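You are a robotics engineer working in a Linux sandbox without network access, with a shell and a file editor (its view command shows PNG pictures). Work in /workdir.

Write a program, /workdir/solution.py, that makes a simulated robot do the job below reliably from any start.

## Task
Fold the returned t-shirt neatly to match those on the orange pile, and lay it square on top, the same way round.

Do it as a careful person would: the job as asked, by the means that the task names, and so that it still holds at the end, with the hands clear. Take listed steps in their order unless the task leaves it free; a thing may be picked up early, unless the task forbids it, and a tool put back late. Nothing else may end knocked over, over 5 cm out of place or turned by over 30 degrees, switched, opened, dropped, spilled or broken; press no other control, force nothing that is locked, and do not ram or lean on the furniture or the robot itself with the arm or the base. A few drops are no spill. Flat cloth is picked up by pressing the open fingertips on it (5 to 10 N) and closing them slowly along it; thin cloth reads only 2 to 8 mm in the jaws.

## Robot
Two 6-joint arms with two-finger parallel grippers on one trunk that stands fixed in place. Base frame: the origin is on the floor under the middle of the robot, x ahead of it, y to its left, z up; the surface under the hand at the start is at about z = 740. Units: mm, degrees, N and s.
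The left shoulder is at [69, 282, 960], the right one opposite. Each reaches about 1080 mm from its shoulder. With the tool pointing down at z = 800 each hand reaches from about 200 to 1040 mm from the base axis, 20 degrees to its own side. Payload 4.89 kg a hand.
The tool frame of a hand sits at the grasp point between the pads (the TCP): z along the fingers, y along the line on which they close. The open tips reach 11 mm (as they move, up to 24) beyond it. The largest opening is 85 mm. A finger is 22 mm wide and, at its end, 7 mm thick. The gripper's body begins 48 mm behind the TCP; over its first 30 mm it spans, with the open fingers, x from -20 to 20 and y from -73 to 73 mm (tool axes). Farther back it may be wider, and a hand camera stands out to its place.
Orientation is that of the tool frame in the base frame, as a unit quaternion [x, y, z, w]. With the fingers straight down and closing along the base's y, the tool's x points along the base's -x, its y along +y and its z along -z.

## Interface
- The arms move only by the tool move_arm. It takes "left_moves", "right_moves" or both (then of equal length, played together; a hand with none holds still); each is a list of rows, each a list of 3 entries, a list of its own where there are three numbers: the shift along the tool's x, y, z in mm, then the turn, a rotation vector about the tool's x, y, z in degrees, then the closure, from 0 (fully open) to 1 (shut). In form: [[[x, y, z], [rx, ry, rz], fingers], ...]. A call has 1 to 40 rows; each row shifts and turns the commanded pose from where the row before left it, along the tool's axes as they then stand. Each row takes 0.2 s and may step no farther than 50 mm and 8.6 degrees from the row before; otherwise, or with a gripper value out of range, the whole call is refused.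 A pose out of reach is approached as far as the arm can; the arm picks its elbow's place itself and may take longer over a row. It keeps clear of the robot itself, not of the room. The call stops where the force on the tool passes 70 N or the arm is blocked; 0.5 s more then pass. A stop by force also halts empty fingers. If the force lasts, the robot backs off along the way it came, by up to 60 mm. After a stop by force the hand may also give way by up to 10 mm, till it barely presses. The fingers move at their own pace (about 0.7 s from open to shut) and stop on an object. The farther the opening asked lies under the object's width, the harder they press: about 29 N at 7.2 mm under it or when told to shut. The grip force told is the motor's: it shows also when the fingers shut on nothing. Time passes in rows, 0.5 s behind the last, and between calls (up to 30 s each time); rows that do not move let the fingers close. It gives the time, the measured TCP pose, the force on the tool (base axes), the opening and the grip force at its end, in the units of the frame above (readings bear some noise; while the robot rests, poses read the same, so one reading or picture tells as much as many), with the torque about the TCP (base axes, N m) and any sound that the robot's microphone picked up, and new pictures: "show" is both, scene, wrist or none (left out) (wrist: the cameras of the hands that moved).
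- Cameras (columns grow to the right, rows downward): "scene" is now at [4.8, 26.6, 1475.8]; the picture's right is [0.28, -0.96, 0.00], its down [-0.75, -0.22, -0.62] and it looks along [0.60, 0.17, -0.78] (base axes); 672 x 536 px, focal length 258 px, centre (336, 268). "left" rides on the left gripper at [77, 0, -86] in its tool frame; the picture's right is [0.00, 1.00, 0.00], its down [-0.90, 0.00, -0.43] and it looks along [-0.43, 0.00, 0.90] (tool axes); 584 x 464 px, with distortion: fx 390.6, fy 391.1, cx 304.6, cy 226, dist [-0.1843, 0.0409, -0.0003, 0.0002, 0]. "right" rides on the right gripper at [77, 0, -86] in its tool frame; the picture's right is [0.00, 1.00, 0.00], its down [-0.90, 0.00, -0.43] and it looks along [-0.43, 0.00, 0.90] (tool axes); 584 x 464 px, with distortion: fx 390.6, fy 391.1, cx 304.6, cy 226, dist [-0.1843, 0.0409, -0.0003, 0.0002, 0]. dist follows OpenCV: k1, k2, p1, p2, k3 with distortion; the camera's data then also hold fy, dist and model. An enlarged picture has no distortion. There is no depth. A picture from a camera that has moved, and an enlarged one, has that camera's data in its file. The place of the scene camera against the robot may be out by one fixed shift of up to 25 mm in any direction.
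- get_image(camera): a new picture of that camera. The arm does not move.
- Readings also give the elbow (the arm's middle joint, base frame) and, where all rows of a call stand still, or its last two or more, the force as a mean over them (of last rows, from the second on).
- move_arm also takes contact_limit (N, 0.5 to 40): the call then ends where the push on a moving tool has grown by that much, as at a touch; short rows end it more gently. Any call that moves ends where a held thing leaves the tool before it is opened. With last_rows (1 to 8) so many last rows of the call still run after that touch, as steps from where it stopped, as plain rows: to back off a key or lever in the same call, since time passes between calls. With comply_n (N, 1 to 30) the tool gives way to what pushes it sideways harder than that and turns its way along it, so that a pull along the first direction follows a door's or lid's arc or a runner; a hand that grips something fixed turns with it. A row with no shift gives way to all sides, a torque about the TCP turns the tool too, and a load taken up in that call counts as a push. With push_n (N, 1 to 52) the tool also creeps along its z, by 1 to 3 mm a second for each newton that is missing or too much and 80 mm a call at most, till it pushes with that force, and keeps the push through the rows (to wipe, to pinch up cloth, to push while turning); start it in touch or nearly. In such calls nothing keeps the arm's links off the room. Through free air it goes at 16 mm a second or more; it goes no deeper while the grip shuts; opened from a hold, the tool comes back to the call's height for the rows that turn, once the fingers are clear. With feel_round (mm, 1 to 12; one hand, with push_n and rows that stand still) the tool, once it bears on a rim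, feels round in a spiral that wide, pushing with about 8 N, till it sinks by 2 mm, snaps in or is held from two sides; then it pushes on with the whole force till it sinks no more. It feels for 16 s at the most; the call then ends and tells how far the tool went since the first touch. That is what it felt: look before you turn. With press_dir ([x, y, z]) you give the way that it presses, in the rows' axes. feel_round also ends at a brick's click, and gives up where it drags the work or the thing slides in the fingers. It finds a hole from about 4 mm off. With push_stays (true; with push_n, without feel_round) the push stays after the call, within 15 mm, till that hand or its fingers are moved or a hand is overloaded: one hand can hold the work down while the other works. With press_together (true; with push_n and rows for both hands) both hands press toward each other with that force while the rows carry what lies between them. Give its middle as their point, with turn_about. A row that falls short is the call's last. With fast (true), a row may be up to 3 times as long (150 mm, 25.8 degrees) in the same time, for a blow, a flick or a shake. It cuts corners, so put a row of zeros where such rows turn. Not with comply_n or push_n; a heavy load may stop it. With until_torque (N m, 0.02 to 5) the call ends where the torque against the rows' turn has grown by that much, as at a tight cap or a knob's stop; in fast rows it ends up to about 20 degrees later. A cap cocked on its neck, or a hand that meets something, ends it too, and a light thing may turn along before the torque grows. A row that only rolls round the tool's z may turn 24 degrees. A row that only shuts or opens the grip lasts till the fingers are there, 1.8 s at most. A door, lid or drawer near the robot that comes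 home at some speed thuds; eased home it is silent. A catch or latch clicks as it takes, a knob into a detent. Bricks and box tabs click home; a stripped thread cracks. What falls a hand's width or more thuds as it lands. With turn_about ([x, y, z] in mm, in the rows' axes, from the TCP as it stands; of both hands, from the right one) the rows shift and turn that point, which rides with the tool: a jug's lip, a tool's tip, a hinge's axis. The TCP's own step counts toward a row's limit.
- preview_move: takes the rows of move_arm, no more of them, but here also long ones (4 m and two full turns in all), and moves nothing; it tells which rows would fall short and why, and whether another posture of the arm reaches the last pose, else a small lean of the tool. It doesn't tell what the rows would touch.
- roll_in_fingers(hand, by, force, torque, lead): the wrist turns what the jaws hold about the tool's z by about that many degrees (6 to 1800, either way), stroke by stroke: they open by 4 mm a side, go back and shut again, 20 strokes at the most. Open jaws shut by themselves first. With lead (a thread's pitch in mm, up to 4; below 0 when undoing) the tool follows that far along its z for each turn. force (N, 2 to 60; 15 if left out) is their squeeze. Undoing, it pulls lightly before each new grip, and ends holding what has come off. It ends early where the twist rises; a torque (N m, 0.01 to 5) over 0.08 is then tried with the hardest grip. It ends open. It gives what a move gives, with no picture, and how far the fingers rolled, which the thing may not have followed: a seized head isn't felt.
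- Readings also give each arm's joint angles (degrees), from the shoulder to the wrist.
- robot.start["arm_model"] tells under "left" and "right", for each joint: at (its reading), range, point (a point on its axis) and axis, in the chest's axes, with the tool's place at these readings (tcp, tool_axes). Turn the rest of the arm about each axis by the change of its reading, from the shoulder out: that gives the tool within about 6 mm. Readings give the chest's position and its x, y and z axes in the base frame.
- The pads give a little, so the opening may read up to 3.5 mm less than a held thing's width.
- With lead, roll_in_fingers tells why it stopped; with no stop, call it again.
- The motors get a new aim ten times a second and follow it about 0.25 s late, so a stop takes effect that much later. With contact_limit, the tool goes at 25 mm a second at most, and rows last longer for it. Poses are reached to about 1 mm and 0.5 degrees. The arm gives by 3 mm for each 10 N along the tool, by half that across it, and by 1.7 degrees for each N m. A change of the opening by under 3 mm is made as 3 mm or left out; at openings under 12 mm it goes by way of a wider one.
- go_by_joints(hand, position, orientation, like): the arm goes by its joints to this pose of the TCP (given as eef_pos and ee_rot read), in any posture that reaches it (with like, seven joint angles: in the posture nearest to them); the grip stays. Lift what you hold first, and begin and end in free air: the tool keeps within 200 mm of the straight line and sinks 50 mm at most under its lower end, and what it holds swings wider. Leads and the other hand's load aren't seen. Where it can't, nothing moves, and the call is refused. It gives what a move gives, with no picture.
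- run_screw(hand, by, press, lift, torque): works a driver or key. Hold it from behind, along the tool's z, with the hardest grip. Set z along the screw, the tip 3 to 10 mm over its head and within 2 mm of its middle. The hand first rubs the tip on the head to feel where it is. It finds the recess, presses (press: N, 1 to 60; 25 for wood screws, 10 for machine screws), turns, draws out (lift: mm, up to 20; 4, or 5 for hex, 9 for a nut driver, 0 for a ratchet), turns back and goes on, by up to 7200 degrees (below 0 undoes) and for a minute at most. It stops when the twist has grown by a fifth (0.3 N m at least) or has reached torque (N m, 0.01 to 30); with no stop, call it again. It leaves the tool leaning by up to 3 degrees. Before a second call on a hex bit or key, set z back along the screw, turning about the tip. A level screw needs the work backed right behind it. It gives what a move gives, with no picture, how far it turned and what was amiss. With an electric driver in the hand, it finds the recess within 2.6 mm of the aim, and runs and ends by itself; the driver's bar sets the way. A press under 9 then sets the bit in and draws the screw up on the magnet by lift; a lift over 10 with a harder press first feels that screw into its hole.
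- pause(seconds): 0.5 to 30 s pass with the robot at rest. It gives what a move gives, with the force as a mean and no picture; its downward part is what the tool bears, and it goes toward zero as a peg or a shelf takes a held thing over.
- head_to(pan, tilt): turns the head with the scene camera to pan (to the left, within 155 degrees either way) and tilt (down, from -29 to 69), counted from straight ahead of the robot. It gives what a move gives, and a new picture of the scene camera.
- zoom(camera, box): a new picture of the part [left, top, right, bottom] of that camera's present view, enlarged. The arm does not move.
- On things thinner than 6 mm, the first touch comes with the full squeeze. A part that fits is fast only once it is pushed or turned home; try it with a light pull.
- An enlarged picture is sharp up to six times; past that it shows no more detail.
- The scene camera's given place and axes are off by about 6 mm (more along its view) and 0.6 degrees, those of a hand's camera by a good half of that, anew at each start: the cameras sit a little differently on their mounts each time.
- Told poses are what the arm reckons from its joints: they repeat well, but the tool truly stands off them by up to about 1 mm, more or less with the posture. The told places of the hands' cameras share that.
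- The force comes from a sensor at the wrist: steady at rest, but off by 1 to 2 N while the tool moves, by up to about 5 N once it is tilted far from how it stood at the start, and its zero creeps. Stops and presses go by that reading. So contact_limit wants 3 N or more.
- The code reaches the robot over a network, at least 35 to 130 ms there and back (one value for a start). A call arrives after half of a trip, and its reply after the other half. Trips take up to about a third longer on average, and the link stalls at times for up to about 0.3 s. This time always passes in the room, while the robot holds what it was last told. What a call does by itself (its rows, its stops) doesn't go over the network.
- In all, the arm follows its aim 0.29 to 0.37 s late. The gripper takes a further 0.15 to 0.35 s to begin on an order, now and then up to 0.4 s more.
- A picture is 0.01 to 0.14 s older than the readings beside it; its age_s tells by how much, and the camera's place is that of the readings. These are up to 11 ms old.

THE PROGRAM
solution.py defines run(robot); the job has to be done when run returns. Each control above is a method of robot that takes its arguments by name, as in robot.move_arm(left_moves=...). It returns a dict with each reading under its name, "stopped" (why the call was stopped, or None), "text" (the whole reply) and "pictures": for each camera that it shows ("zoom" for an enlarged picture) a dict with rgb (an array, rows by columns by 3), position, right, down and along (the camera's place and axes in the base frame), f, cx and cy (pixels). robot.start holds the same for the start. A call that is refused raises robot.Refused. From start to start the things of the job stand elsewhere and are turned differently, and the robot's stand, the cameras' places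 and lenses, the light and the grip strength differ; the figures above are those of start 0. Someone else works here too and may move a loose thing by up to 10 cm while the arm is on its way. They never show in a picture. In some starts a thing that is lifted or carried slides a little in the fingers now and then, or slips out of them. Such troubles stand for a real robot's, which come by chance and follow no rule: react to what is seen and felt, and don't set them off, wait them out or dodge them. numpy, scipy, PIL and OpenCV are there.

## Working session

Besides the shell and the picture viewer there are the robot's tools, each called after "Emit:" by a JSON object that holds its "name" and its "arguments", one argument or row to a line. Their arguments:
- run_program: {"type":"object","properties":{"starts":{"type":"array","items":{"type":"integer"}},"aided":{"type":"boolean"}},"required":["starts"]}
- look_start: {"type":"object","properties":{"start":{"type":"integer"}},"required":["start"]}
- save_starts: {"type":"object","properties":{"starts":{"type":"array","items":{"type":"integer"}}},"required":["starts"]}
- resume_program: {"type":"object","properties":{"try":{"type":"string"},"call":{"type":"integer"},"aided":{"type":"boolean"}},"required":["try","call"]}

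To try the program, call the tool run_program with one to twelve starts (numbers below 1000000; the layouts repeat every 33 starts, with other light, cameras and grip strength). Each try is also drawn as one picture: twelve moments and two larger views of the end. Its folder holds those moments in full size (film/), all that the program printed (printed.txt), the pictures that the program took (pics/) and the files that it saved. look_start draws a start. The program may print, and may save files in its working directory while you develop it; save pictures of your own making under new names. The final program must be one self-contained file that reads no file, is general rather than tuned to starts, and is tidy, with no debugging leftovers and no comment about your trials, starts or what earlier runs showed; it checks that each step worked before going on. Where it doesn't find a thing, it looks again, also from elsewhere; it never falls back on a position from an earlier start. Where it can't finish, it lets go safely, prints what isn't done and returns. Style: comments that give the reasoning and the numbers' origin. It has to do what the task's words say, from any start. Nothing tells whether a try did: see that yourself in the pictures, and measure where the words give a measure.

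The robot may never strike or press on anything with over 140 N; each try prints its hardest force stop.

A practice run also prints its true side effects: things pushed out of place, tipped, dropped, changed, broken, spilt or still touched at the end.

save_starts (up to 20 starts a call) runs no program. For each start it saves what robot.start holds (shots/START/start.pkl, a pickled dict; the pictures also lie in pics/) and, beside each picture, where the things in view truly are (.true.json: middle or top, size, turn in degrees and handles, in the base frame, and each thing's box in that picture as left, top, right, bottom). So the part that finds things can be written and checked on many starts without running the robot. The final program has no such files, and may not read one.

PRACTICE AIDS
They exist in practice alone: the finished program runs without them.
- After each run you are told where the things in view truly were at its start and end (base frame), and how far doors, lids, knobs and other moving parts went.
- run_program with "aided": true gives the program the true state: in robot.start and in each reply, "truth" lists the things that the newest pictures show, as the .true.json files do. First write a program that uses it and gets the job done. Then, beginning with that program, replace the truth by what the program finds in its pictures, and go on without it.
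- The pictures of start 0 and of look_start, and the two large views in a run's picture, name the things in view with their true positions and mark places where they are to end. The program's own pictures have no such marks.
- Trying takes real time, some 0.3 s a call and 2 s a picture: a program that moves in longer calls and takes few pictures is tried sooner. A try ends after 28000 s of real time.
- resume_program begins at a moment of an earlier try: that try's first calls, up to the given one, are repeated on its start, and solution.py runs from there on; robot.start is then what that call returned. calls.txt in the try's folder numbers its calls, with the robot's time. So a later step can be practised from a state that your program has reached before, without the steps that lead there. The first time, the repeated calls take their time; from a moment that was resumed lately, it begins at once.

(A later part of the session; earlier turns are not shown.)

Emit:
{"name": "run_program", "arguments": {
  "starts": [100,101,102,103,104,105,106,107,108,109,110,111],
  "aided": false
}}

```text
start 100: the program ran to its end; ended at 3647 s after 1734 calls; force stops 0; side effects: none; picture: runs/046_start100/film.png
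truly, at the start (base frame, mm): returned t-shirt middle [812.0, 62.0, 762.0], its own corners (two of the hem, then the upper outer ends) [[766.0, 68.0, 741.0], [810.0, 46.0, 762.0], [712.0, 100.0, 743.0], [804.0, -18.0, 741.0]], the middle of its top edge [883.0, 167.0, 744.0], 24% lying open
truly, at the end (base frame, mm): returned t-shirt middle [788.0, 10.0, 765.0], its own corners (two of the hem, then the upper outer ends) [[786.0, -9.0, 807.0], [803.0, 59.0, 776.0], [814.0, 28.0, 791.0], [762.0, -17.0, 742.0]], the middle of its top edge [852.0, -64.0, 760.0], 20% lying open; folded orange t-shirt middle [839.0, -589.0, 771.0], turned -78.0 degrees; folded orange t-shirt middle [850.0, -576.0, 750.0], turned -81.0 degrees
Setback: the shirt is not square on the pile.
Setback: the shirt is not square on the pile.
Setback: the shirt is not square on the pile.
Setback: the shirt is not square on the pile.
Setback: the shirt is not square on the pile.
Setback: the folded shirt is not smooth.
Setback: the shirt is not square on the pile.
Setback: no two opposite ends were found.
Not done: the shirt is not neatly folded on the pile, because no two opposite ends were found.

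start 101: the program ran to its end; ended at 455 s after 215 calls; force stops 0; side effects: none; picture: runs/046_start101/film.png
truly, at the start (base frame, mm): returned t-shirt middle [757.0, 44.0, 762.0], its own corners (two of the hem, then the upper outer ends) [[719.0, 72.0, 741.0], [747.0, 31.0, 762.0], [687.0, 125.0, 743.0], [711.0, -23.0, 741.0]], the middle of its top edge [870.0, 102.0, 744.0], 24% lying open
truly, at the end (base frame, mm): returned t-shirt middle [778.0, -581.0, 792.0], its own corners (two of the hem, then the upper outer ends) [[867.0, -539.0, 791.0], [847.0, -619.0, 792.0], [809.0, -543.0, 793.0], [813.0, -605.0, 790.0]], the middle of its top edge [888.0, -576.0, 783.0], 28% lying open; folded orange t-shirt middle [779.0, -575.0, 771.0], turned -80.0 degrees; folded orange t-shirt middle [790.0, -563.0, 750.0], turned -83.0 degrees
The shirt is folded and lies square on the pile.

start 102: the program ran to its end; ended at 425 s after 202 calls; force stops 0; side effects: none; picture: runs/046_start102/film.png
truly, at the start (base frame, mm): returned t-shirt middle [587.0, -184.0, 762.0], its own corners (two of the hem, then the upper outer ends) [[543.0, -171.0, 741.0], [582.0, -199.0, 762.0], [495.0, -130.0, 743.0], [566.0, -262.0, 741.0]], the middle of its top edge [675.0, -93.0, 744.0], 24% lying open
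truly, at the end (base frame, mm): returned t-shirt middle [598.0, -835.0, 792.0], its own corners (two of the hem, then the upper outer ends) [[678.0, -842.0, 791.0], [655.0, -889.0, 791.0], [643.0, -783.0, 800.0], [629.0, -792.0, 794.0]], the middle of its top edge [710.0, -854.0, 782.0], 29% lying open; folded orange t-shirt middle [598.0, -839.0, 771.0], turned -100.0 degrees; folded orange t-shirt middle [608.0, -842.0, 750.0], turned -103.0 degrees
The shirt is folded and lies square on the pile.

start 103: the program ran to its end; ended at 426 s after 202 calls; force stops 0; side effects: none; picture: runs/046_start103/film.png
truly, at the start (base frame, mm): returned t-shirt middle [667.0, -37.0, 762.0], its own corners (two of the hem, then the upper outer ends) [[622.0, -29.0, 741.0], [664.0, -53.0, 762.0], [570.0, 6.0, 743.0], [655.0, -117.0, 741.0]], the middle of its top edge [745.0, 63.0, 744.0], 24% lying open; folded orange t-shirt middle [729.0, -602.0, 771.0], turned -66.0 degrees
truly, at the end (base frame, mm): returned t-shirt middle [727.0, -606.0, 792.0], its own corners (two of the hem, then the upper outer ends) [[786.0, -555.0, 789.0], [792.0, -610.0, 790.0], [750.0, -556.0, 804.0], [752.0, -548.0, 791.0]], the middle of its top edge [841.0, -577.0, 783.0], 29% lying open; folded orange t-shirt middle [729.0, -602.0, 771.0], turned -66.0 degrees; folded orange t-shirt middle [736.0, -595.0, 750.0], turned -69.0 degrees
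The shirt is folded and lies square on the pile.

start 104: the program ran to its end; ended at 429 s after 202 calls; force stops 0; side effects: none; picture: runs/046_start104/film.png
truly, at the start (base frame, mm): returned t-shirt middle [702.0, 58.0, 762.0], its own corners (two of the hem, then the upper outer ends) [[670.0, 91.0, 741.0], [691.0, 46.0, 762.0], [646.0, 149.0, 743.0], [647.0, -1.0, 741.0]], the middle of its top edge [823.0, 97.0, 744.0], 24% lying open
truly, at the end (base frame, mm): returned t-shirt middle [714.0, -636.0, 792.0], its own corners (two of the hem, then the upper outer ends) [[794.0, -652.0, 791.0], [758.0, -693.0, 791.0], [773.0, -624.0, 794.0], [752.0, -636.0, 789.0]], the middle of its top edge [815.0, -696.0, 783.0], 29% lying open; folded orange t-shirt middle [720.0, -634.0, 771.0], turned -118.0 degrees; folded orange t-shirt middle [728.0, -631.0, 750.0], turned -121.0 degrees
The shirt is folded and lies square on the pile.

start 105: the program ran to its end; ended at 432 s after 214 calls; force stops 0; side effects: none; picture: runs/046_start105/film.png
truly, at the start (base frame, mm): returned t-shirt middle [725.0, -110.0, 762.0], its own corners (two of the hem, then the upper outer ends) [[687.0, -83.0, 741.0], [715.0, -123.0, 762.0], [656.0, -29.0, 743.0], [679.0, -178.0, 741.0]], the middle of its top edge [838.0, -53.0, 744.0], 24% lying open
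truly, at the end (base frame, mm): returned t-shirt middle [792.0, -616.0, 792.0], its own corners (two of the hem, then the upper outer ends) [[849.0, -569.0, 791.0], [858.0, -635.0, 794.0], [836.0, -590.0, 793.0], [846.0, -612.0, 791.0]], the middle of its top edge [910.0, -608.0, 781.0], 30% lying open; folded orange t-shirt middle [793.0, -616.0, 771.0], turned -80.0 degrees; folded orange t-shirt middle [804.0, -605.0, 750.0], turned -83.0 degrees
Trying again: the cloth could not be pinched.
The shirt is folded and lies square on the pile.

start 106: the program ran to its end; ended at 407 s after 202 calls; force stops 0; side effects: none; picture: runs/046_start106/film.png
truly, at the start (base frame, mm): returned t-shirt middle [663.0, 44.0, 762.0], its own corners (two of the hem, then the upper outer ends) [[623.0, 68.0, 741.0], [655.0, 31.0, 762.0], [586.0, 118.0, 743.0], [624.0, -27.0, 741.0]], the middle of its top edge [770.0, 112.0, 744.0], 24% lying open; folded orange t-shirt middle [695.0, -441.0, 771.0], turned -62.0 degrees; folded orange t-shirt middle [701.0, -436.0, 750.0], turned -64.0 degrees
truly, at the end (base frame, mm): returned t-shirt middle [682.0, -441.0, 791.0], its own corners (two of the hem, then the upper outer ends) [[740.0, -384.0, 791.0], [771.0, -441.0, 790.0], [692.0, -392.0, 797.0], [716.0, -413.0, 786.0]], the middle of its top edge [781.0, -387.0, 783.0], 30% lying open; folded orange t-shirt middle [695.0, -441.0, 771.0], turned -62.0 degrees; folded orange t-shirt middle [701.0, -436.0, 750.0], turned -64.0 degrees
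The shirt is folded and lies square on the pile.

start 107: the program ran to its end; ended at 1012 s after 499 calls; force stops 0; side effects: none; picture: runs/046_start107/film.png
truly, at the start (base frame, mm): returned t-shirt middle [677.0, 117.0, 762.0], its own corners (two of the hem, then the upper outer ends) [[635.0, 134.0, 741.0], [672.0, 102.0, 762.0], [591.0, 179.0, 743.0], [649.0, 41.0, 741.0]], the middle of its top edge [774.0, 199.0, 744.0], 24% lying open
truly, at the end (base frame, mm): returned t-shirt middle [634.0, -578.0, 791.0], its own corners (two of the hem, then the upper outer ends) [[684.0, -530.0, 795.0], [704.0, -626.0, 791.0], [686.0, -550.0, 795.0], [679.0, -582.0, 786.0]], the middle of its top edge [751.0, -590.0, 769.0], 31% lying open; folded orange t-shirt middle [629.0, -582.0, 771.0], turned -95.0 degrees; folded orange t-shirt middle [639.0, -583.0, 750.0], turned -98.0 degrees
Setback: the shirt is not square on the pile.
The shirt is folded and lies square on the pile.

start 108: the program ran to its end; ended at 422 s after 202 calls; force stops 0; side effects: none; picture: runs/046_start108/film.png
truly, at the start (base frame, mm): returned t-shirt middle [567.0, -223.0, 762.0], its own corners (two of the hem, then the upper outer ends) [[521.0, -218.0, 741.0], [565.0, -239.0, 762.0], [466.0, -187.0, 743.0], [561.0, -304.0, 741.0]], the middle of its top edge [637.0, -117.0, 744.0], 24% lying open
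truly, at the end (base frame, mm): returned t-shirt middle [581.0, -905.0, 793.0], its own corners (two of the hem, then the upper outer ends) [[644.0, -836.0, 791.0], [667.0, -921.0, 792.0], [610.0, -915.0, 793.0], [601.0, -888.0, 786.0]], the middle of its top edge [685.0, -862.0, 783.0], 29% lying open; folded orange t-shirt middle [583.0, -898.0, 771.0], turned -63.0 degrees
The shirt is folded and lies square on the pile.

start 109: the program ran to its end; ended at 433 s after 202 calls; force stops 0; side effects: none; picture: runs/046_start109/film.png
truly, at the start (base frame, mm): returned t-shirt middle [684.0, -24.0, 762.0], its own corners (two of the hem, then the upper outer ends) [[640.0, -10.0, 741.0], [679.0, -40.0, 762.0], [593.0, 31.0, 743.0], [662.0, -102.0, 741.0]], the middle of its top edge [773.0, 66.0, 744.0], 24% lying open
truly, at the end (base frame, mm): returned t-shirt middle [600.0, -674.0, 792.0], its own corners (two of the hem, then the upper outer ends) [[674.0, -682.0, 790.0], [637.0, -729.0, 791.0], [652.0, -658.0, 794.0], [637.0, -686.0, 786.0]], the middle of its top edge [713.0, -722.0, 774.0], 29% lying open; folded orange t-shirt middle [604.0, -673.0, 771.0], turned -112.0 degrees; folded orange t-shirt middle [613.0, -669.0, 750.0], turned -115.0 degrees
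The shirt is folded and lies square on the pile.

start 110: the program ran to its end; ended at 431 s after 202 calls; force stops 0; side effects: none; picture: runs/046_start110/film.png
truly, at the start (base frame, mm): returned t-shirt middle [742.0, 16.0, 762.0], its own corners (two of the hem, then the upper outer ends) [[704.0, 41.0, 741.0], [734.0, 3.0, 762.0], [669.0, 94.0, 743.0], [700.0, -53.0, 741.0]], the middle of its top edge [852.0, 79.0, 744.0], 24% lying open
truly, at the end (base frame, mm): returned t-shirt middle [785.0, -563.0, 792.0], its own corners (two of the hem, then the upper outer ends) [[843.0, -512.0, 791.0], [863.0, -571.0, 791.0], [804.0, -514.0, 799.0], [819.0, -519.0, 789.0]], the middle of its top edge [887.0, -516.0, 782.0], 29% lying open; folded orange t-shirt middle [786.0, -565.0, 771.0], turned -61.0 degrees; folded orange t-shirt middle [792.0, -560.0, 750.0], turned -64.0 degrees
The shirt is folded and lies square on the pile.

start 111: the program ran to its end; ended at 577 s after 268 calls; force stops 0; side effects: none; picture: runs/046_start111/film.png
truly, at the start (base frame, mm): returned t-shirt middle [844.0, -78.0, 762.0], its own corners (two of the hem, then the upper outer ends) [[885.0, -99.0, 741.0], [851.0, -64.0, 762.0], [925.0, -147.0, 743.0], [878.0, -4.0, 741.0]], the middle of its top edge [741.0, -152.0, 744.0], 24% lying open; folded orange t-shirt middle [734.0, 566.0, 771.0], turned 102.0 degrees
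truly, at the end (base frame, mm): returned t-shirt middle [737.0, 568.0, 792.0], its own corners (two of the hem, then the upper outer ends) [[671.0, 534.0, 791.0], [653.0, 611.0, 790.0], [709.0, 528.0, 795.0], [707.0, 550.0, 792.0]], the middle of its top edge [623.0, 553.0, 783.0], 29% lying open; folded orange t-shirt middle [734.0, 566.0, 771.0], turned 102.0 degrees; folded orange t-shirt middle [724.0, 553.0, 750.0], turned 100.0 degrees
The shirt is folded and lies square on the pile.
```

```bash
cd /workdir; ls; ls runs | tail -30; cmp solution.py dev/final_a.py && echo same; wc -l solution.py; ls runs/046_start100 runs/046_start101; ls runs/046_start101/pics | tail -20
```

```text
build.sh
dev
out
pics
runs
shots
solution.py
src
start0
044_start2
044_start24
044_start27
044_start3
044_start4
044_start9
045_start38
045_start39
045_start41
045_start46
045_start51
045_start53
045_start54
045_start56
045_start59
045_start61
045_start62
045_start64
046_start100
046_start101
046_start102
046_start103
046_start104
046_start105
046_start106
046_start107
046_start108
046_start109
046_start110
046_start111
same
1348 solution.py
runs/046_start100:
calls.txt
film
film.png
pics
printed.txt
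solution.py

runs/046_start101:
calls.txt
film
film.png
pics
printed.txt
solution.py
210_right.json
210_right.png
217_right.json
217_right.png
219_right.json
219_right.png
221_right.json
221_right.png
223_right.json
223_right.png
226_right.json
226_right.png
235_right.json
235_right.png
237_right.json
237_right.png
248_right.json
248_right.png
250_right.json
250_right.png
```

View /workdir/runs/046_start101/film.png

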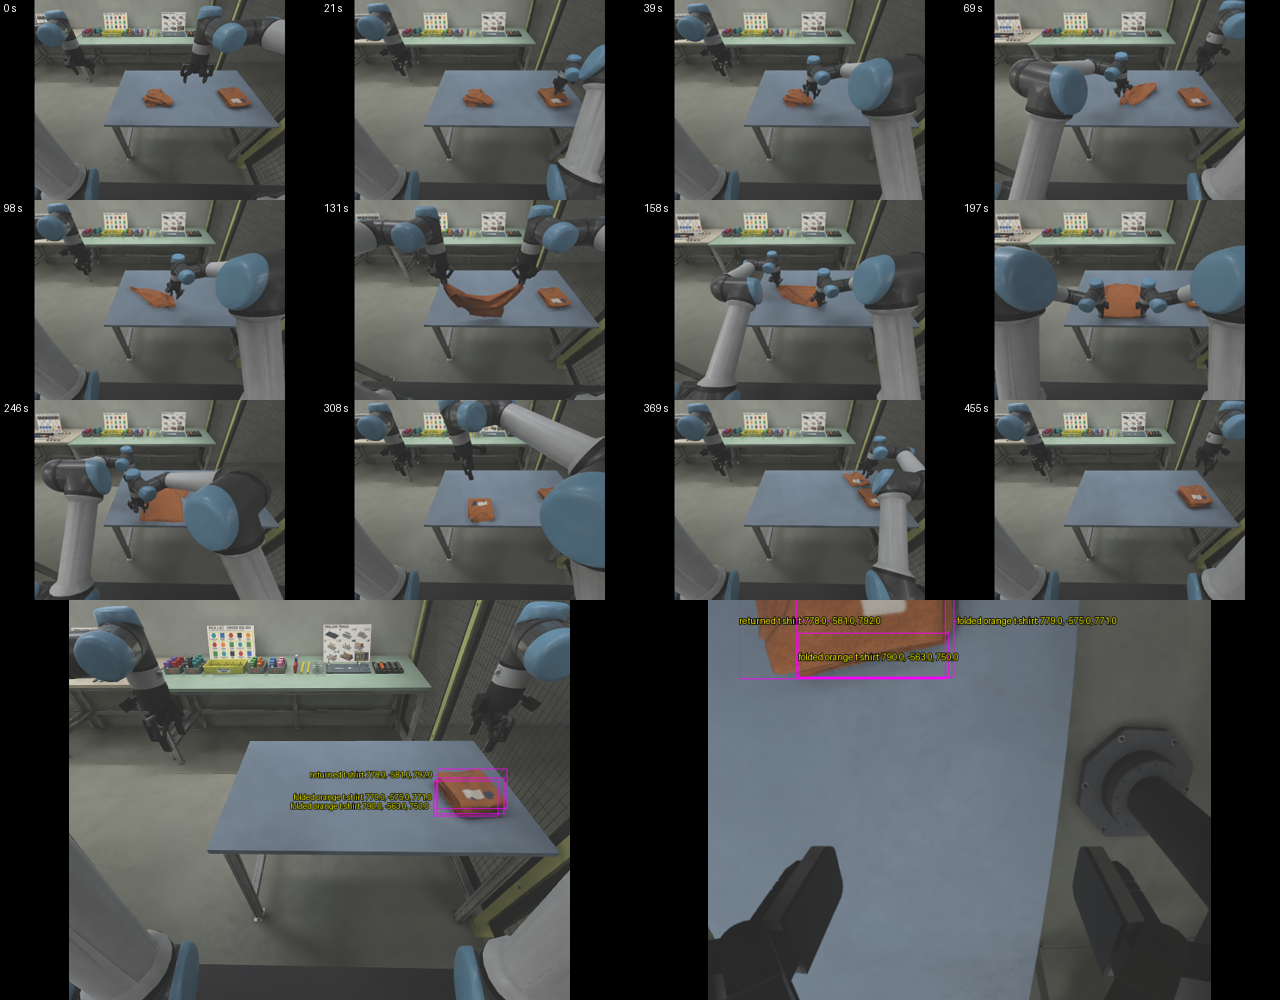

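View /workdir/runs/046_start100/film.png

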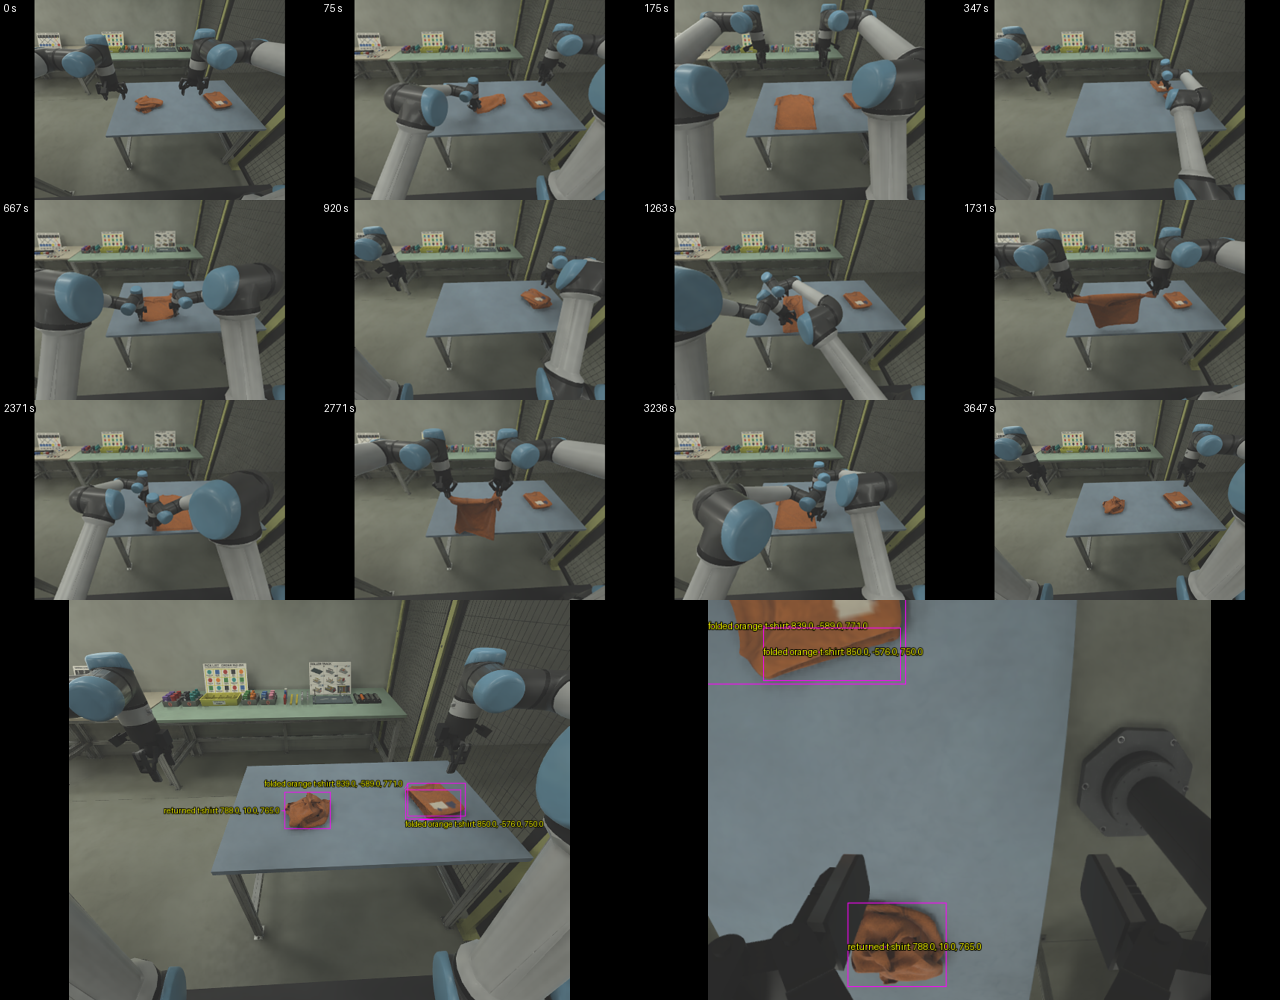

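```bash
cd /workdir; cat solution.py | sed -n 1,480p
```

```text
"""Fold the returned t-shirt and lay it on the pile.

Units are mm, degrees and N. Places are (x, y) in the base frame; heights count from the table.
"""
import re
from contextlib import suppress

import cv2
import numpy as np
from scipy import ndimage
from scipy.spatial.transform import Rotation

HANDS = ("left", "right")
SIDE = {"left": 1, "right": -1}
OTHER = {"left": "right", "right": "left"}
TABLE_Z = 740.0


class Setback(Exception):
    """A step did not work. The shirt is looked at afresh and taken up again."""


class Missed(Setback):
    """A pinch came up empty, or the cloth was no longer where it had been seen."""


class GiveUp(Exception):
    """The job cannot be finished."""


def vec(*values):
    return np.array(values, float)


def norm(v):
    return float(np.linalg.norm(v))


def unit(v):
    return np.asarray(v, float) / max(norm(v), 1e-9)


def heading(v):
    return float(np.degrees(np.arctan2(v[1], v[0])))


def towards(angle):
    return vec(np.cos(np.radians(angle)), np.sin(np.radians(angle)))


def left_of(v):
    return vec(-v[1], v[0])


def wrap(angle):
    return (angle + 180) % 360 - 180


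# ---------------------------------------------------------------- arms

TIP = 22.0  # nearly shut fingertips reach this far beyond the TCP
FINGERS_DOWN = Rotation.from_quat([0, 1, 0, 0])
TOUCHED = "as much as was asked"  # how move_arm words its reasons for a stop
SHIFTED = "left the tool"


def pose(place, height, yaw=0.0, lean=(0.0, 0.0)):
    """Where the fingertips are and how the hand stands.

    At yaw 0 the jaws close along y and the camera is on the robot's side. The lean is the
    level direction in which the fingers point, as long as their angle from the vertical.
    """
    return vec(place[0], place[1], height, yaw, lean[0], lean[1])


def tool_frame(p):
    """TCP and tool rotation of a pose."""
    rotation = Rotation.from_rotvec([p[5], -p[4], 0], degrees=True)
    rotation = rotation * Rotation.from_euler("z", p[3], degrees=True) * FINGERS_DOWN
    return vec(p[0], p[1], TABLE_Z + p[2]) - rotation.apply([0, 0, TIP]), rotation


def wrist_of(hand, p):
    """The wrist, 242 behind the TCP, as seen from the shoulder, and the fingers' direction.

    These lengths and those in arm_plane are from robot.start["arm_model"].
    """
    tcp, rotation = tool_frame(p)
    fingers = rotation.apply([0, 0, 1])
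    return tcp - 242 * fingers - vec(60, 420 * SIDE[hand], 960), fingers


def arm_plane(hand, p):
    """Heading of the arm's plane, and the reach that is left over at this pose.

    Upper arm and forearm are 817 long together; the wrist's offsets are 133.3 and 99.7.
    """
    wrist, fingers = wrist_of(hand, p)
    angle = heading(wrist) + SIDE[hand] * np.degrees(np.arcsin(min(1.0, 133.3 / norm(wrist[:2]))))
    normal = np.append(-left_of(towards(angle)), 0)
    forearm_end = wrist - 99.7 * unit(np.cross(normal, fingers))
    return angle, 817 - norm(forearm_end - normal * (forearm_end @ normal))


def in_reach(hand, p):
    """Not too far, with a little to spare, and not so near that the arm meets its own shoulder."""
    return arm_plane(hand, p)[1] >= 10 and norm(wrist_of(hand, p)[0][:2]) >= 285


def leaned_into_reach(hand, p, most=80):
    """The pose with the least added lean, outward or inward, that the arm reaches."""
    if in_reach(hand, p):
        return p
    plane, spare = arm_plane(hand, p)
    way = towards(plane) if spare < 10 else -unit(wrist_of(hand, p)[0][:2])
    for angle in range(1, most + 1):
        leaned = p + pose((0, 0), 0, 0, angle * way)
        if in_reach(hand, leaned):
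            return leaned
    raise Setback("a place is out of reach")


class Arms:
    """Moves the hands through absolute poses, which move_arm wants as relative rows."""

    def __init__(self, robot):
        self.robot = robot
        self.reading = robot.start
        self.opening = {hand: 85.0 for hand in HANDS}
        self.holding = set()
        self.pose = {}  # as wished, before any lean that the reach adds
        self.aim = {}   # as last commanded
        for hand in HANDS:
            self.adopt(hand)

    def measured(self, hand):
        return (vec(*self.reading[hand + "_eef_pos"]),
                Rotation.from_quat(self.reading[hand + "_ee_rot"]))

    def adopt(self, hand):
        """Go on from where the hand really is, as the robot does after a move that fell short."""
        tcp, rotation = self.aim[hand] = self.measured(hand)
        fingers = rotation.apply([0, 0, 1])
        lean = unit(fingers[:2]) * np.degrees(np.arccos(np.clip(-fingers[2], -1, 1)))
        upright = Rotation.from_rotvec([-lean[1], lean[0], 0], degrees=True) * rotation
        tip = tcp + TIP * fingers
        self.pose[hand] = pose(tip, tip[2] - TABLE_Z, 0, lean)
        plane = arm_plane(hand, self.pose[hand])[0]
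        self.pose[hand][3] = plane + wrap(heading(upright.apply([0, 1, 0])) - 90 - plane)

    def place(self, hand):
        return self.pose[hand][:2].copy()

    def at_height(self, hand, height):
        p = self.pose[hand].copy()
        p[2] = height
        return p

    def rows_along(self, paths, step):
        """Cut the hands' paths into equally many frames, none too far from the one before."""
        frames = {hand: [] for hand in paths}
        begin = {hand: self.pose[hand] for hand in paths}
        for i in range(max(map(len, paths.values()))):
            end = {hand: path[min(i, len(path) - 1)] for hand, path in paths.items()}
            count, excess = 0, 1.0
            while excess >= 1:
                count = max(count + 1, int(count * excess))
                if count > 200:
                    raise Setback("the arm finds no smooth way")
                part, excess = {}, 0.0
                for hand in paths:
                    wishes = np.linspace(begin[hand], end[hand], count + 1)[1:]
                    part[hand] = [(p, *tool_frame(leaned_into_reach(hand, p))) for p in wishes]
                    tcp, rotation = frames[hand][-1][1:] if frames[hand] else self.aim[hand]
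                    for _, next_tcp, next_rotation in part[hand]:
                        turn = np.degrees((rotation.inv() * next_rotation).magnitude())
                        excess = max(excess, norm(next_tcp - tcp) / step, turn / 8.4)
                        tcp, rotation = next_tcp, next_rotation
            for hand in paths:
                frames[hand] += part[hand]
            begin = end
        return frames

    def move(self, paths, step=48, rest=0, opening=None, **options):
        """Play a pose, or a list of poses, for each hand named. Tells whether a touch ended it.

        step is the longest row in mm, so it sets the speed; rest adds rows that stand still.
        """
        paths = {hand: np.atleast_2d(path) for hand, path in paths.items()}
        if opening is not None:
            self.opening.update(dict.fromkeys(paths, opening))
            self.holding -= set(paths)
        for _ in range(12):
            frames = {hand: rows + rows[-1:] * rest
                      for hand, rows in self.rows_along(paths, step).items()}
            stop, done = self.play({hand: rows[:40] for hand, rows in frames.items()}, options)
            for hand in sorted(self.holding):
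                if not self.has_cloth(hand):
                    self.holding.discard(hand)
                    raise Setback(f"the {hand} hand lost the cloth")
            if TOUCHED in stop:
                return True
            # Cloth that only shifts in the jaws also ends a call; then the move goes on.
            if stop and SHIFTED not in stop:
                raise Setback(f"a move was cut short: {stop}")
            paths = {hand: [wish for wish, _, _ in rows[done:]] for hand, rows in frames.items()}
            if not any(paths.values()):
                return False
        raise Setback("a move does not come to its end")

    def play(self, frames, options):
        """One call of move_arm. Returns why it stopped, if it did, and the rows it finished."""
        begin = {hand: (self.pose[hand], self.aim[hand][0]) for hand in frames}
        moves = {}
        for hand in frames:
            rows = moves[hand + "_moves"] = []
            for self.pose[hand], tcp, rotation in frames[hand]:
                last_tcp, back = self.aim[hand][0], self.aim[hand][1].inv()
                rows.append([back.apply(tcp - last_tcp).tolist(),
                             (back * rotation).as_rotvec(degrees=True).tolist(),
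                             1 - self.opening[hand] / 85])
                self.aim[hand] = tcp, rotation
        try:
            self.reading = self.robot.move_arm(**moves, **options)
            stop = self.reading["stopped"] or ""
        except self.robot.Refused as refusal:
            stop = f"it was refused ({refusal})"
        for hand in frames:
            tcp, rotation = self.measured(hand)
            miss = norm(tcp - self.aim[hand][0])
            turn = np.degrees((rotation.inv() * self.aim[hand][1]).magnitude())
            if TOUCHED in stop:
                # Moves to a touch are straight, and the robot's aim stays on their line.
                line = self.aim[hand][0] - begin[hand][1]
                part = (tcp - begin[hand][1]) @ line / max(line @ line, 1e-9)
                self.pose[hand] = begin[hand][0] + part * (self.pose[hand] - begin[hand][0])
                self.aim[hand] = tool_frame(leaned_into_reach(hand, self.pose[hand]))
            elif stop or miss > 8 or turn > 3.5 or self.pose[hand][2] > 150:
                # Each touch leaves the robot's aim a little off ours; free air shows by how much.
                self.adopt(hand)
                if miss > 20 and not stop:
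                    stop = "a hand fell short of its aim"
        row = re.search(r"in row (\d+)", stop)
        return stop, int(row[1]) - 1 if row else len(rows)

    def has_cloth(self, hand):
        """Shut jaws read about 0 when empty, and 2 to 8 mm with cloth between them."""
        return self.reading[hand + "_opening"] > 0.9


# ---------------------------------------------------------------- seeing

CELL = 2.0  # side of a cell of the plan, which covers all that the arms reach
PLAN_ORIGIN = vec(150, -1200)
PLAN = PLAN_ORIGIN + CELL * np.moveaxis(np.indices((550, 1200)), 0, -1)


def cell_of(places):
    return np.rint((np.asarray(places) - PLAN_ORIGIN) / CELL).astype(int)


def value_at(grid, places):
    cells = np.clip(cell_of(places), 0, np.array(grid.shape[:2]) - 1)
    return grid[cells[..., 0], cells[..., 1]]


def polygon_mask(corners):
    mask = np.zeros(PLAN.shape[:2], np.uint8)
    cv2.fillPoly(mask, [cell_of(corners)[:, ::-1].astype(np.int32)], 1)
    return mask > 0


def grown(mask, by):
    """The mask widened by so many mm all round, or narrowed if negative."""
    size = 2 * int(round(abs(by) / CELL)) + 1
    disc = cv2.getStructuringElement(cv2.MORPH_ELLIPSE, (size, size))
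    return (cv2.dilate if by > 0 else cv2.erode)(mask.astype(np.uint8), disc) > 0


def area(mask):
    return float(mask.sum()) * CELL ** 2


def blobs(mask, least_area):
    """The connected parts of a mask, largest first."""
    labels, _ = ndimage.label(mask)
    sizes = np.bincount(labels.ravel())[1:] * CELL ** 2
    return [labels == i + 1 for i in np.argsort(-sizes) if sizes[i] >= least_area]


def to_pixels(picture, x, y):
    """Pixel coordinates of the rays (x, y, 1) in the camera's axes."""
    if picture.get("dist") is not None:
        r2 = np.minimum(x * x + y * y, 2.0)
        stretch = 1 + picture["dist"][0] * r2 + picture["dist"][1] * r2 * r2
        x, y = x * stretch, y * stretch
    return picture["cx"] + picture["f"] * x, picture["cy"] + picture.get("fy", picture["f"]) * y


def unhidden_pixels(picture):
    """Which pixels show the room: a hand's camera also sees its own two fingers."""
    clear = np.ones(picture["rgb"].shape[:2], np.uint8)
    clear[:3] = clear[-3:] = clear[:, :3] = clear[:, -3:] = 0
    if "opening" in picture:
        inner = picture["opening"] / 2 - 3
        end = 27 - 13 * (picture["opening"] / 85) ** 2
        # Corners of a finger and of its linkage in the tool frame, with a little margin.
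        parts = ([(x, y, z) for x in (-13, 13) for y, z in
                  ((inner, end), (inner + 13, end), (inner + 20, -35), (inner, -35))],
                 [(x, y, z) for x in (-19, 19) for y, z in
                  ((inner + 3, -30), (inner + 36, -30), (76, -60), (inner - 9, -60))])
        for part in parts:
            for side in (1, -1):
                x, y, z = (np.array(part) * (1, side, 1) - (77, 0, -86)).T
                depth = 0.90 * z - 0.43 * x
                u, v = to_pixels(picture, y / depth, (-0.90 * x - 0.43 * z) / depth)
                cv2.fillConvexPoly(clear, cv2.convexHull(np.c_[u, v].astype(np.int32)), 0)
    return clear


def sample(picture, points):
    """The colours that a picture shows at these points in space, and where it shows them."""
    rays = (points - picture["position"]).astype(np.float32)
    depth = np.maximum(rays @ np.float32(picture["along"]), 1)
    u, v = to_pixels(picture, rays @ np.float32(picture["right"]) / depth,
                     rays @ np.float32(picture["down"]) / depth)
    u, v = u.astype(np.float32), v.astype(np.float32)
    smooth = cv2.GaussianBlur(picture["rgb"].astype(np.float32), (0, 0), 0.8)
    seen = cv2.remap(unhidden_pixels(picture), u, v, cv2.INTER_NEAREST) > 0
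    return cv2.remap(smooth, u, v, cv2.INTER_LINEAR), seen & (depth > 1)


def redness(rgb):
    """About 0.24 on the orange cloth and under 0.05 on the table, the floor and the print."""
    return (rgb[..., 0] - rgb[..., 1]) / (rgb.sum(-1) + 15)


ORANGE = 0.10


class View:
    """Pictures laid out as one plan, true for things at the given height."""

    def __init__(self, pictures, height=3.0):
        self.pictures = pictures
        points = np.dstack([PLAN, np.full(PLAN.shape[:2], TABLE_Z + height)])
        total = np.zeros(PLAN.shape[:2], np.float32)
        self.rgb = np.zeros(points.shape, np.float32)
        for picture in pictures:
            rgb, seen = sample(picture, points)
            # The steepest view errs least over thick cloth; dark grey is the other gripper.
            rays = points - picture["position"]
            weight = seen * (rays[..., 2] ** 2 / (rays ** 2).sum(-1)) ** 6
            weight[(rgb.max(-1) < 70) & (np.ptp(rgb, axis=-1) < 12)] *= 1e-3
            self.rgb += rgb * weight[..., None]
            total += weight
        self.seen = total > 0
        self.rgb[self.seen] /= total[self.seen, None]
        self.orange = grown(grown(redness(self.rgb) > ORANGE, -2), 2)
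        self.cloth = ndimage.binary_fill_holes(self.orange)


def blueness(rgb):
    """Even all over the table, shadows included, and some 0.08 lower on the floor."""
    return (rgb[..., 2] - rgb[..., 0]) / (rgb.sum(-1) + 15)


class Box:
    """The rectangle that cloth fills, with its axis from the foot end to the collar end.

    The axis is refined from a first guess along the two sides, up to straight mm from the foot.
    """

    def __init__(self, mask, axis, straight=np.inf):
        points = PLAN[mask]
        self.axis = axis
        for _ in range(4):
            along, across = points @ self.axis, points @ left_of(self.axis)
            foot, head = np.percentile(along, (0.15, 99.85))
            # The ends, with their round corners, are left out.
            stations = np.linspace(foot + 25, min(head - 45, foot + straight), 12)
            slices = [across[abs(along - station) < 5] for station in stations]
            if min(map(len, slices)) == 0:
                raise Setback("the cloth has no even outline")
            sides = np.array([(cut.min(), cut.max()) for cut in slices])
            self.foot = self.axis * foot + left_of(self.axis) * sides.mean()
            slope = np.polyfit(stations, sides.mean(1), 1)[0]
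            self.axis = unit(self.axis + slope * left_of(self.axis))
        self.length = head - foot + CELL
        self.width = float(np.mean(sides[:, 1] - sides[:, 0])) + CELL
        self.centre = self.point(0, self.length / 2)
        self.fill = area(mask) / (self.length * self.width)

    def point(self, across, up):
        """The place so far to the left of the axis and up from the foot."""
        return self.foot + across * left_of(self.axis) + up * self.axis

    def local(self, places):
        """The reverse of point."""
        return (places - self.foot) @ left_of(self.axis), (places - self.foot) @ self.axis

    def corners(self):
        return np.array([self.point(side * self.width / 2, end * self.length)
                         for side, end in ((1, 1), (-1, 1), (-1, 0), (1, 0))])

    def overhang(self, mask):
        """How far the cloth of a mask sticks out over the rectangle."""
        across, up = self.local(PLAN[mask])
        return max(abs(across).max() - self.width / 2, -up.min(), up.max() - self.length)

# ---------------------------------------------------------------- the shirt

# The shirt as measured lying flat; heights up the shirt count from the hem.
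SHIRT_LENGTH = 428.0
SHIRT_WIDTH = 315.0
ARMPITS = 250.0
PRINT_AREA = 4900.0
MARGIN = 11.0  # seen from above, the pile's rounded edges make it look this much too small


def extreme(cloth, near, direction, radius):
    """The end of the cloth in a direction, within a radius of a place."""
    points = PLAN[cloth]
    points = points[np.linalg.norm(points - near, axis=1) < radius]
    if len(points) < 20:
        raise Setback("no cloth where an end of the shirt should be")
    reach = points @ direction
    return points[reach > reach.max() - 4].mean(0)


def edge(cloth, through, direction, lane):
    """The end of the cloth in a direction, within a lane so wide through a place."""
    return extreme(cloth & (abs((PLAN - through) @ left_of(direction)) < lane / 2),
                   through, direction, 130)


def print_on(view, cloth):
    """The print is the only part of the shirt that is not orange."""
    return cloth & ~view.orange


def shows_print(view, cloth):
    return area(print_on(view, cloth)) > PRINT_AREA / 3


class Hem:
    """The end of an outline that is most like the hem: square, and as wide as the shirt.

    up points from it to the collar. Only ends that face the robot within 40 degrees are tried,
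    since the two hands must stand side by side to take one.
    """
    BAND = 150.0

    def __init__(self, cloth):
        points = PLAN[cloth]
        self.squareness = -np.inf
        for angle in range(-40, 41):
            up = towards(angle)
            along, across = points @ up, points @ left_of(up)
            foot = np.percentile(along, 0.5)
            band = across[along < foot + self.BAND]
            low, high = np.percentile(band, (0.5, 99.5))
            squareness = len(band) * CELL ** 2 / (self.BAND * max(high - low, 200))
            squareness -= max(abs(high - low - SHIRT_WIDTH) - 15, 0) / 400
            if squareness > self.squareness:
                self.squareness, self.up = squareness, up
                self.corners = sorted((foot * up + side * left_of(up) for side in (low, high)),
                                      key=lambda corner: -corner[1])
        self.lies_free = self.squareness > 0.92


class Neckline:
    """The collar end of an outline, matched with that of the open shirt.

    There the neck's two points are 102 apart, with a dip of 11 between them, and the shoulders
    slope by 1 in 2. The misfit is up to 3 mm on a collar that lies as it should.
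    """

    def __init__(self, box, cloth):
        across, up = box.local(PLAN[cloth])
```

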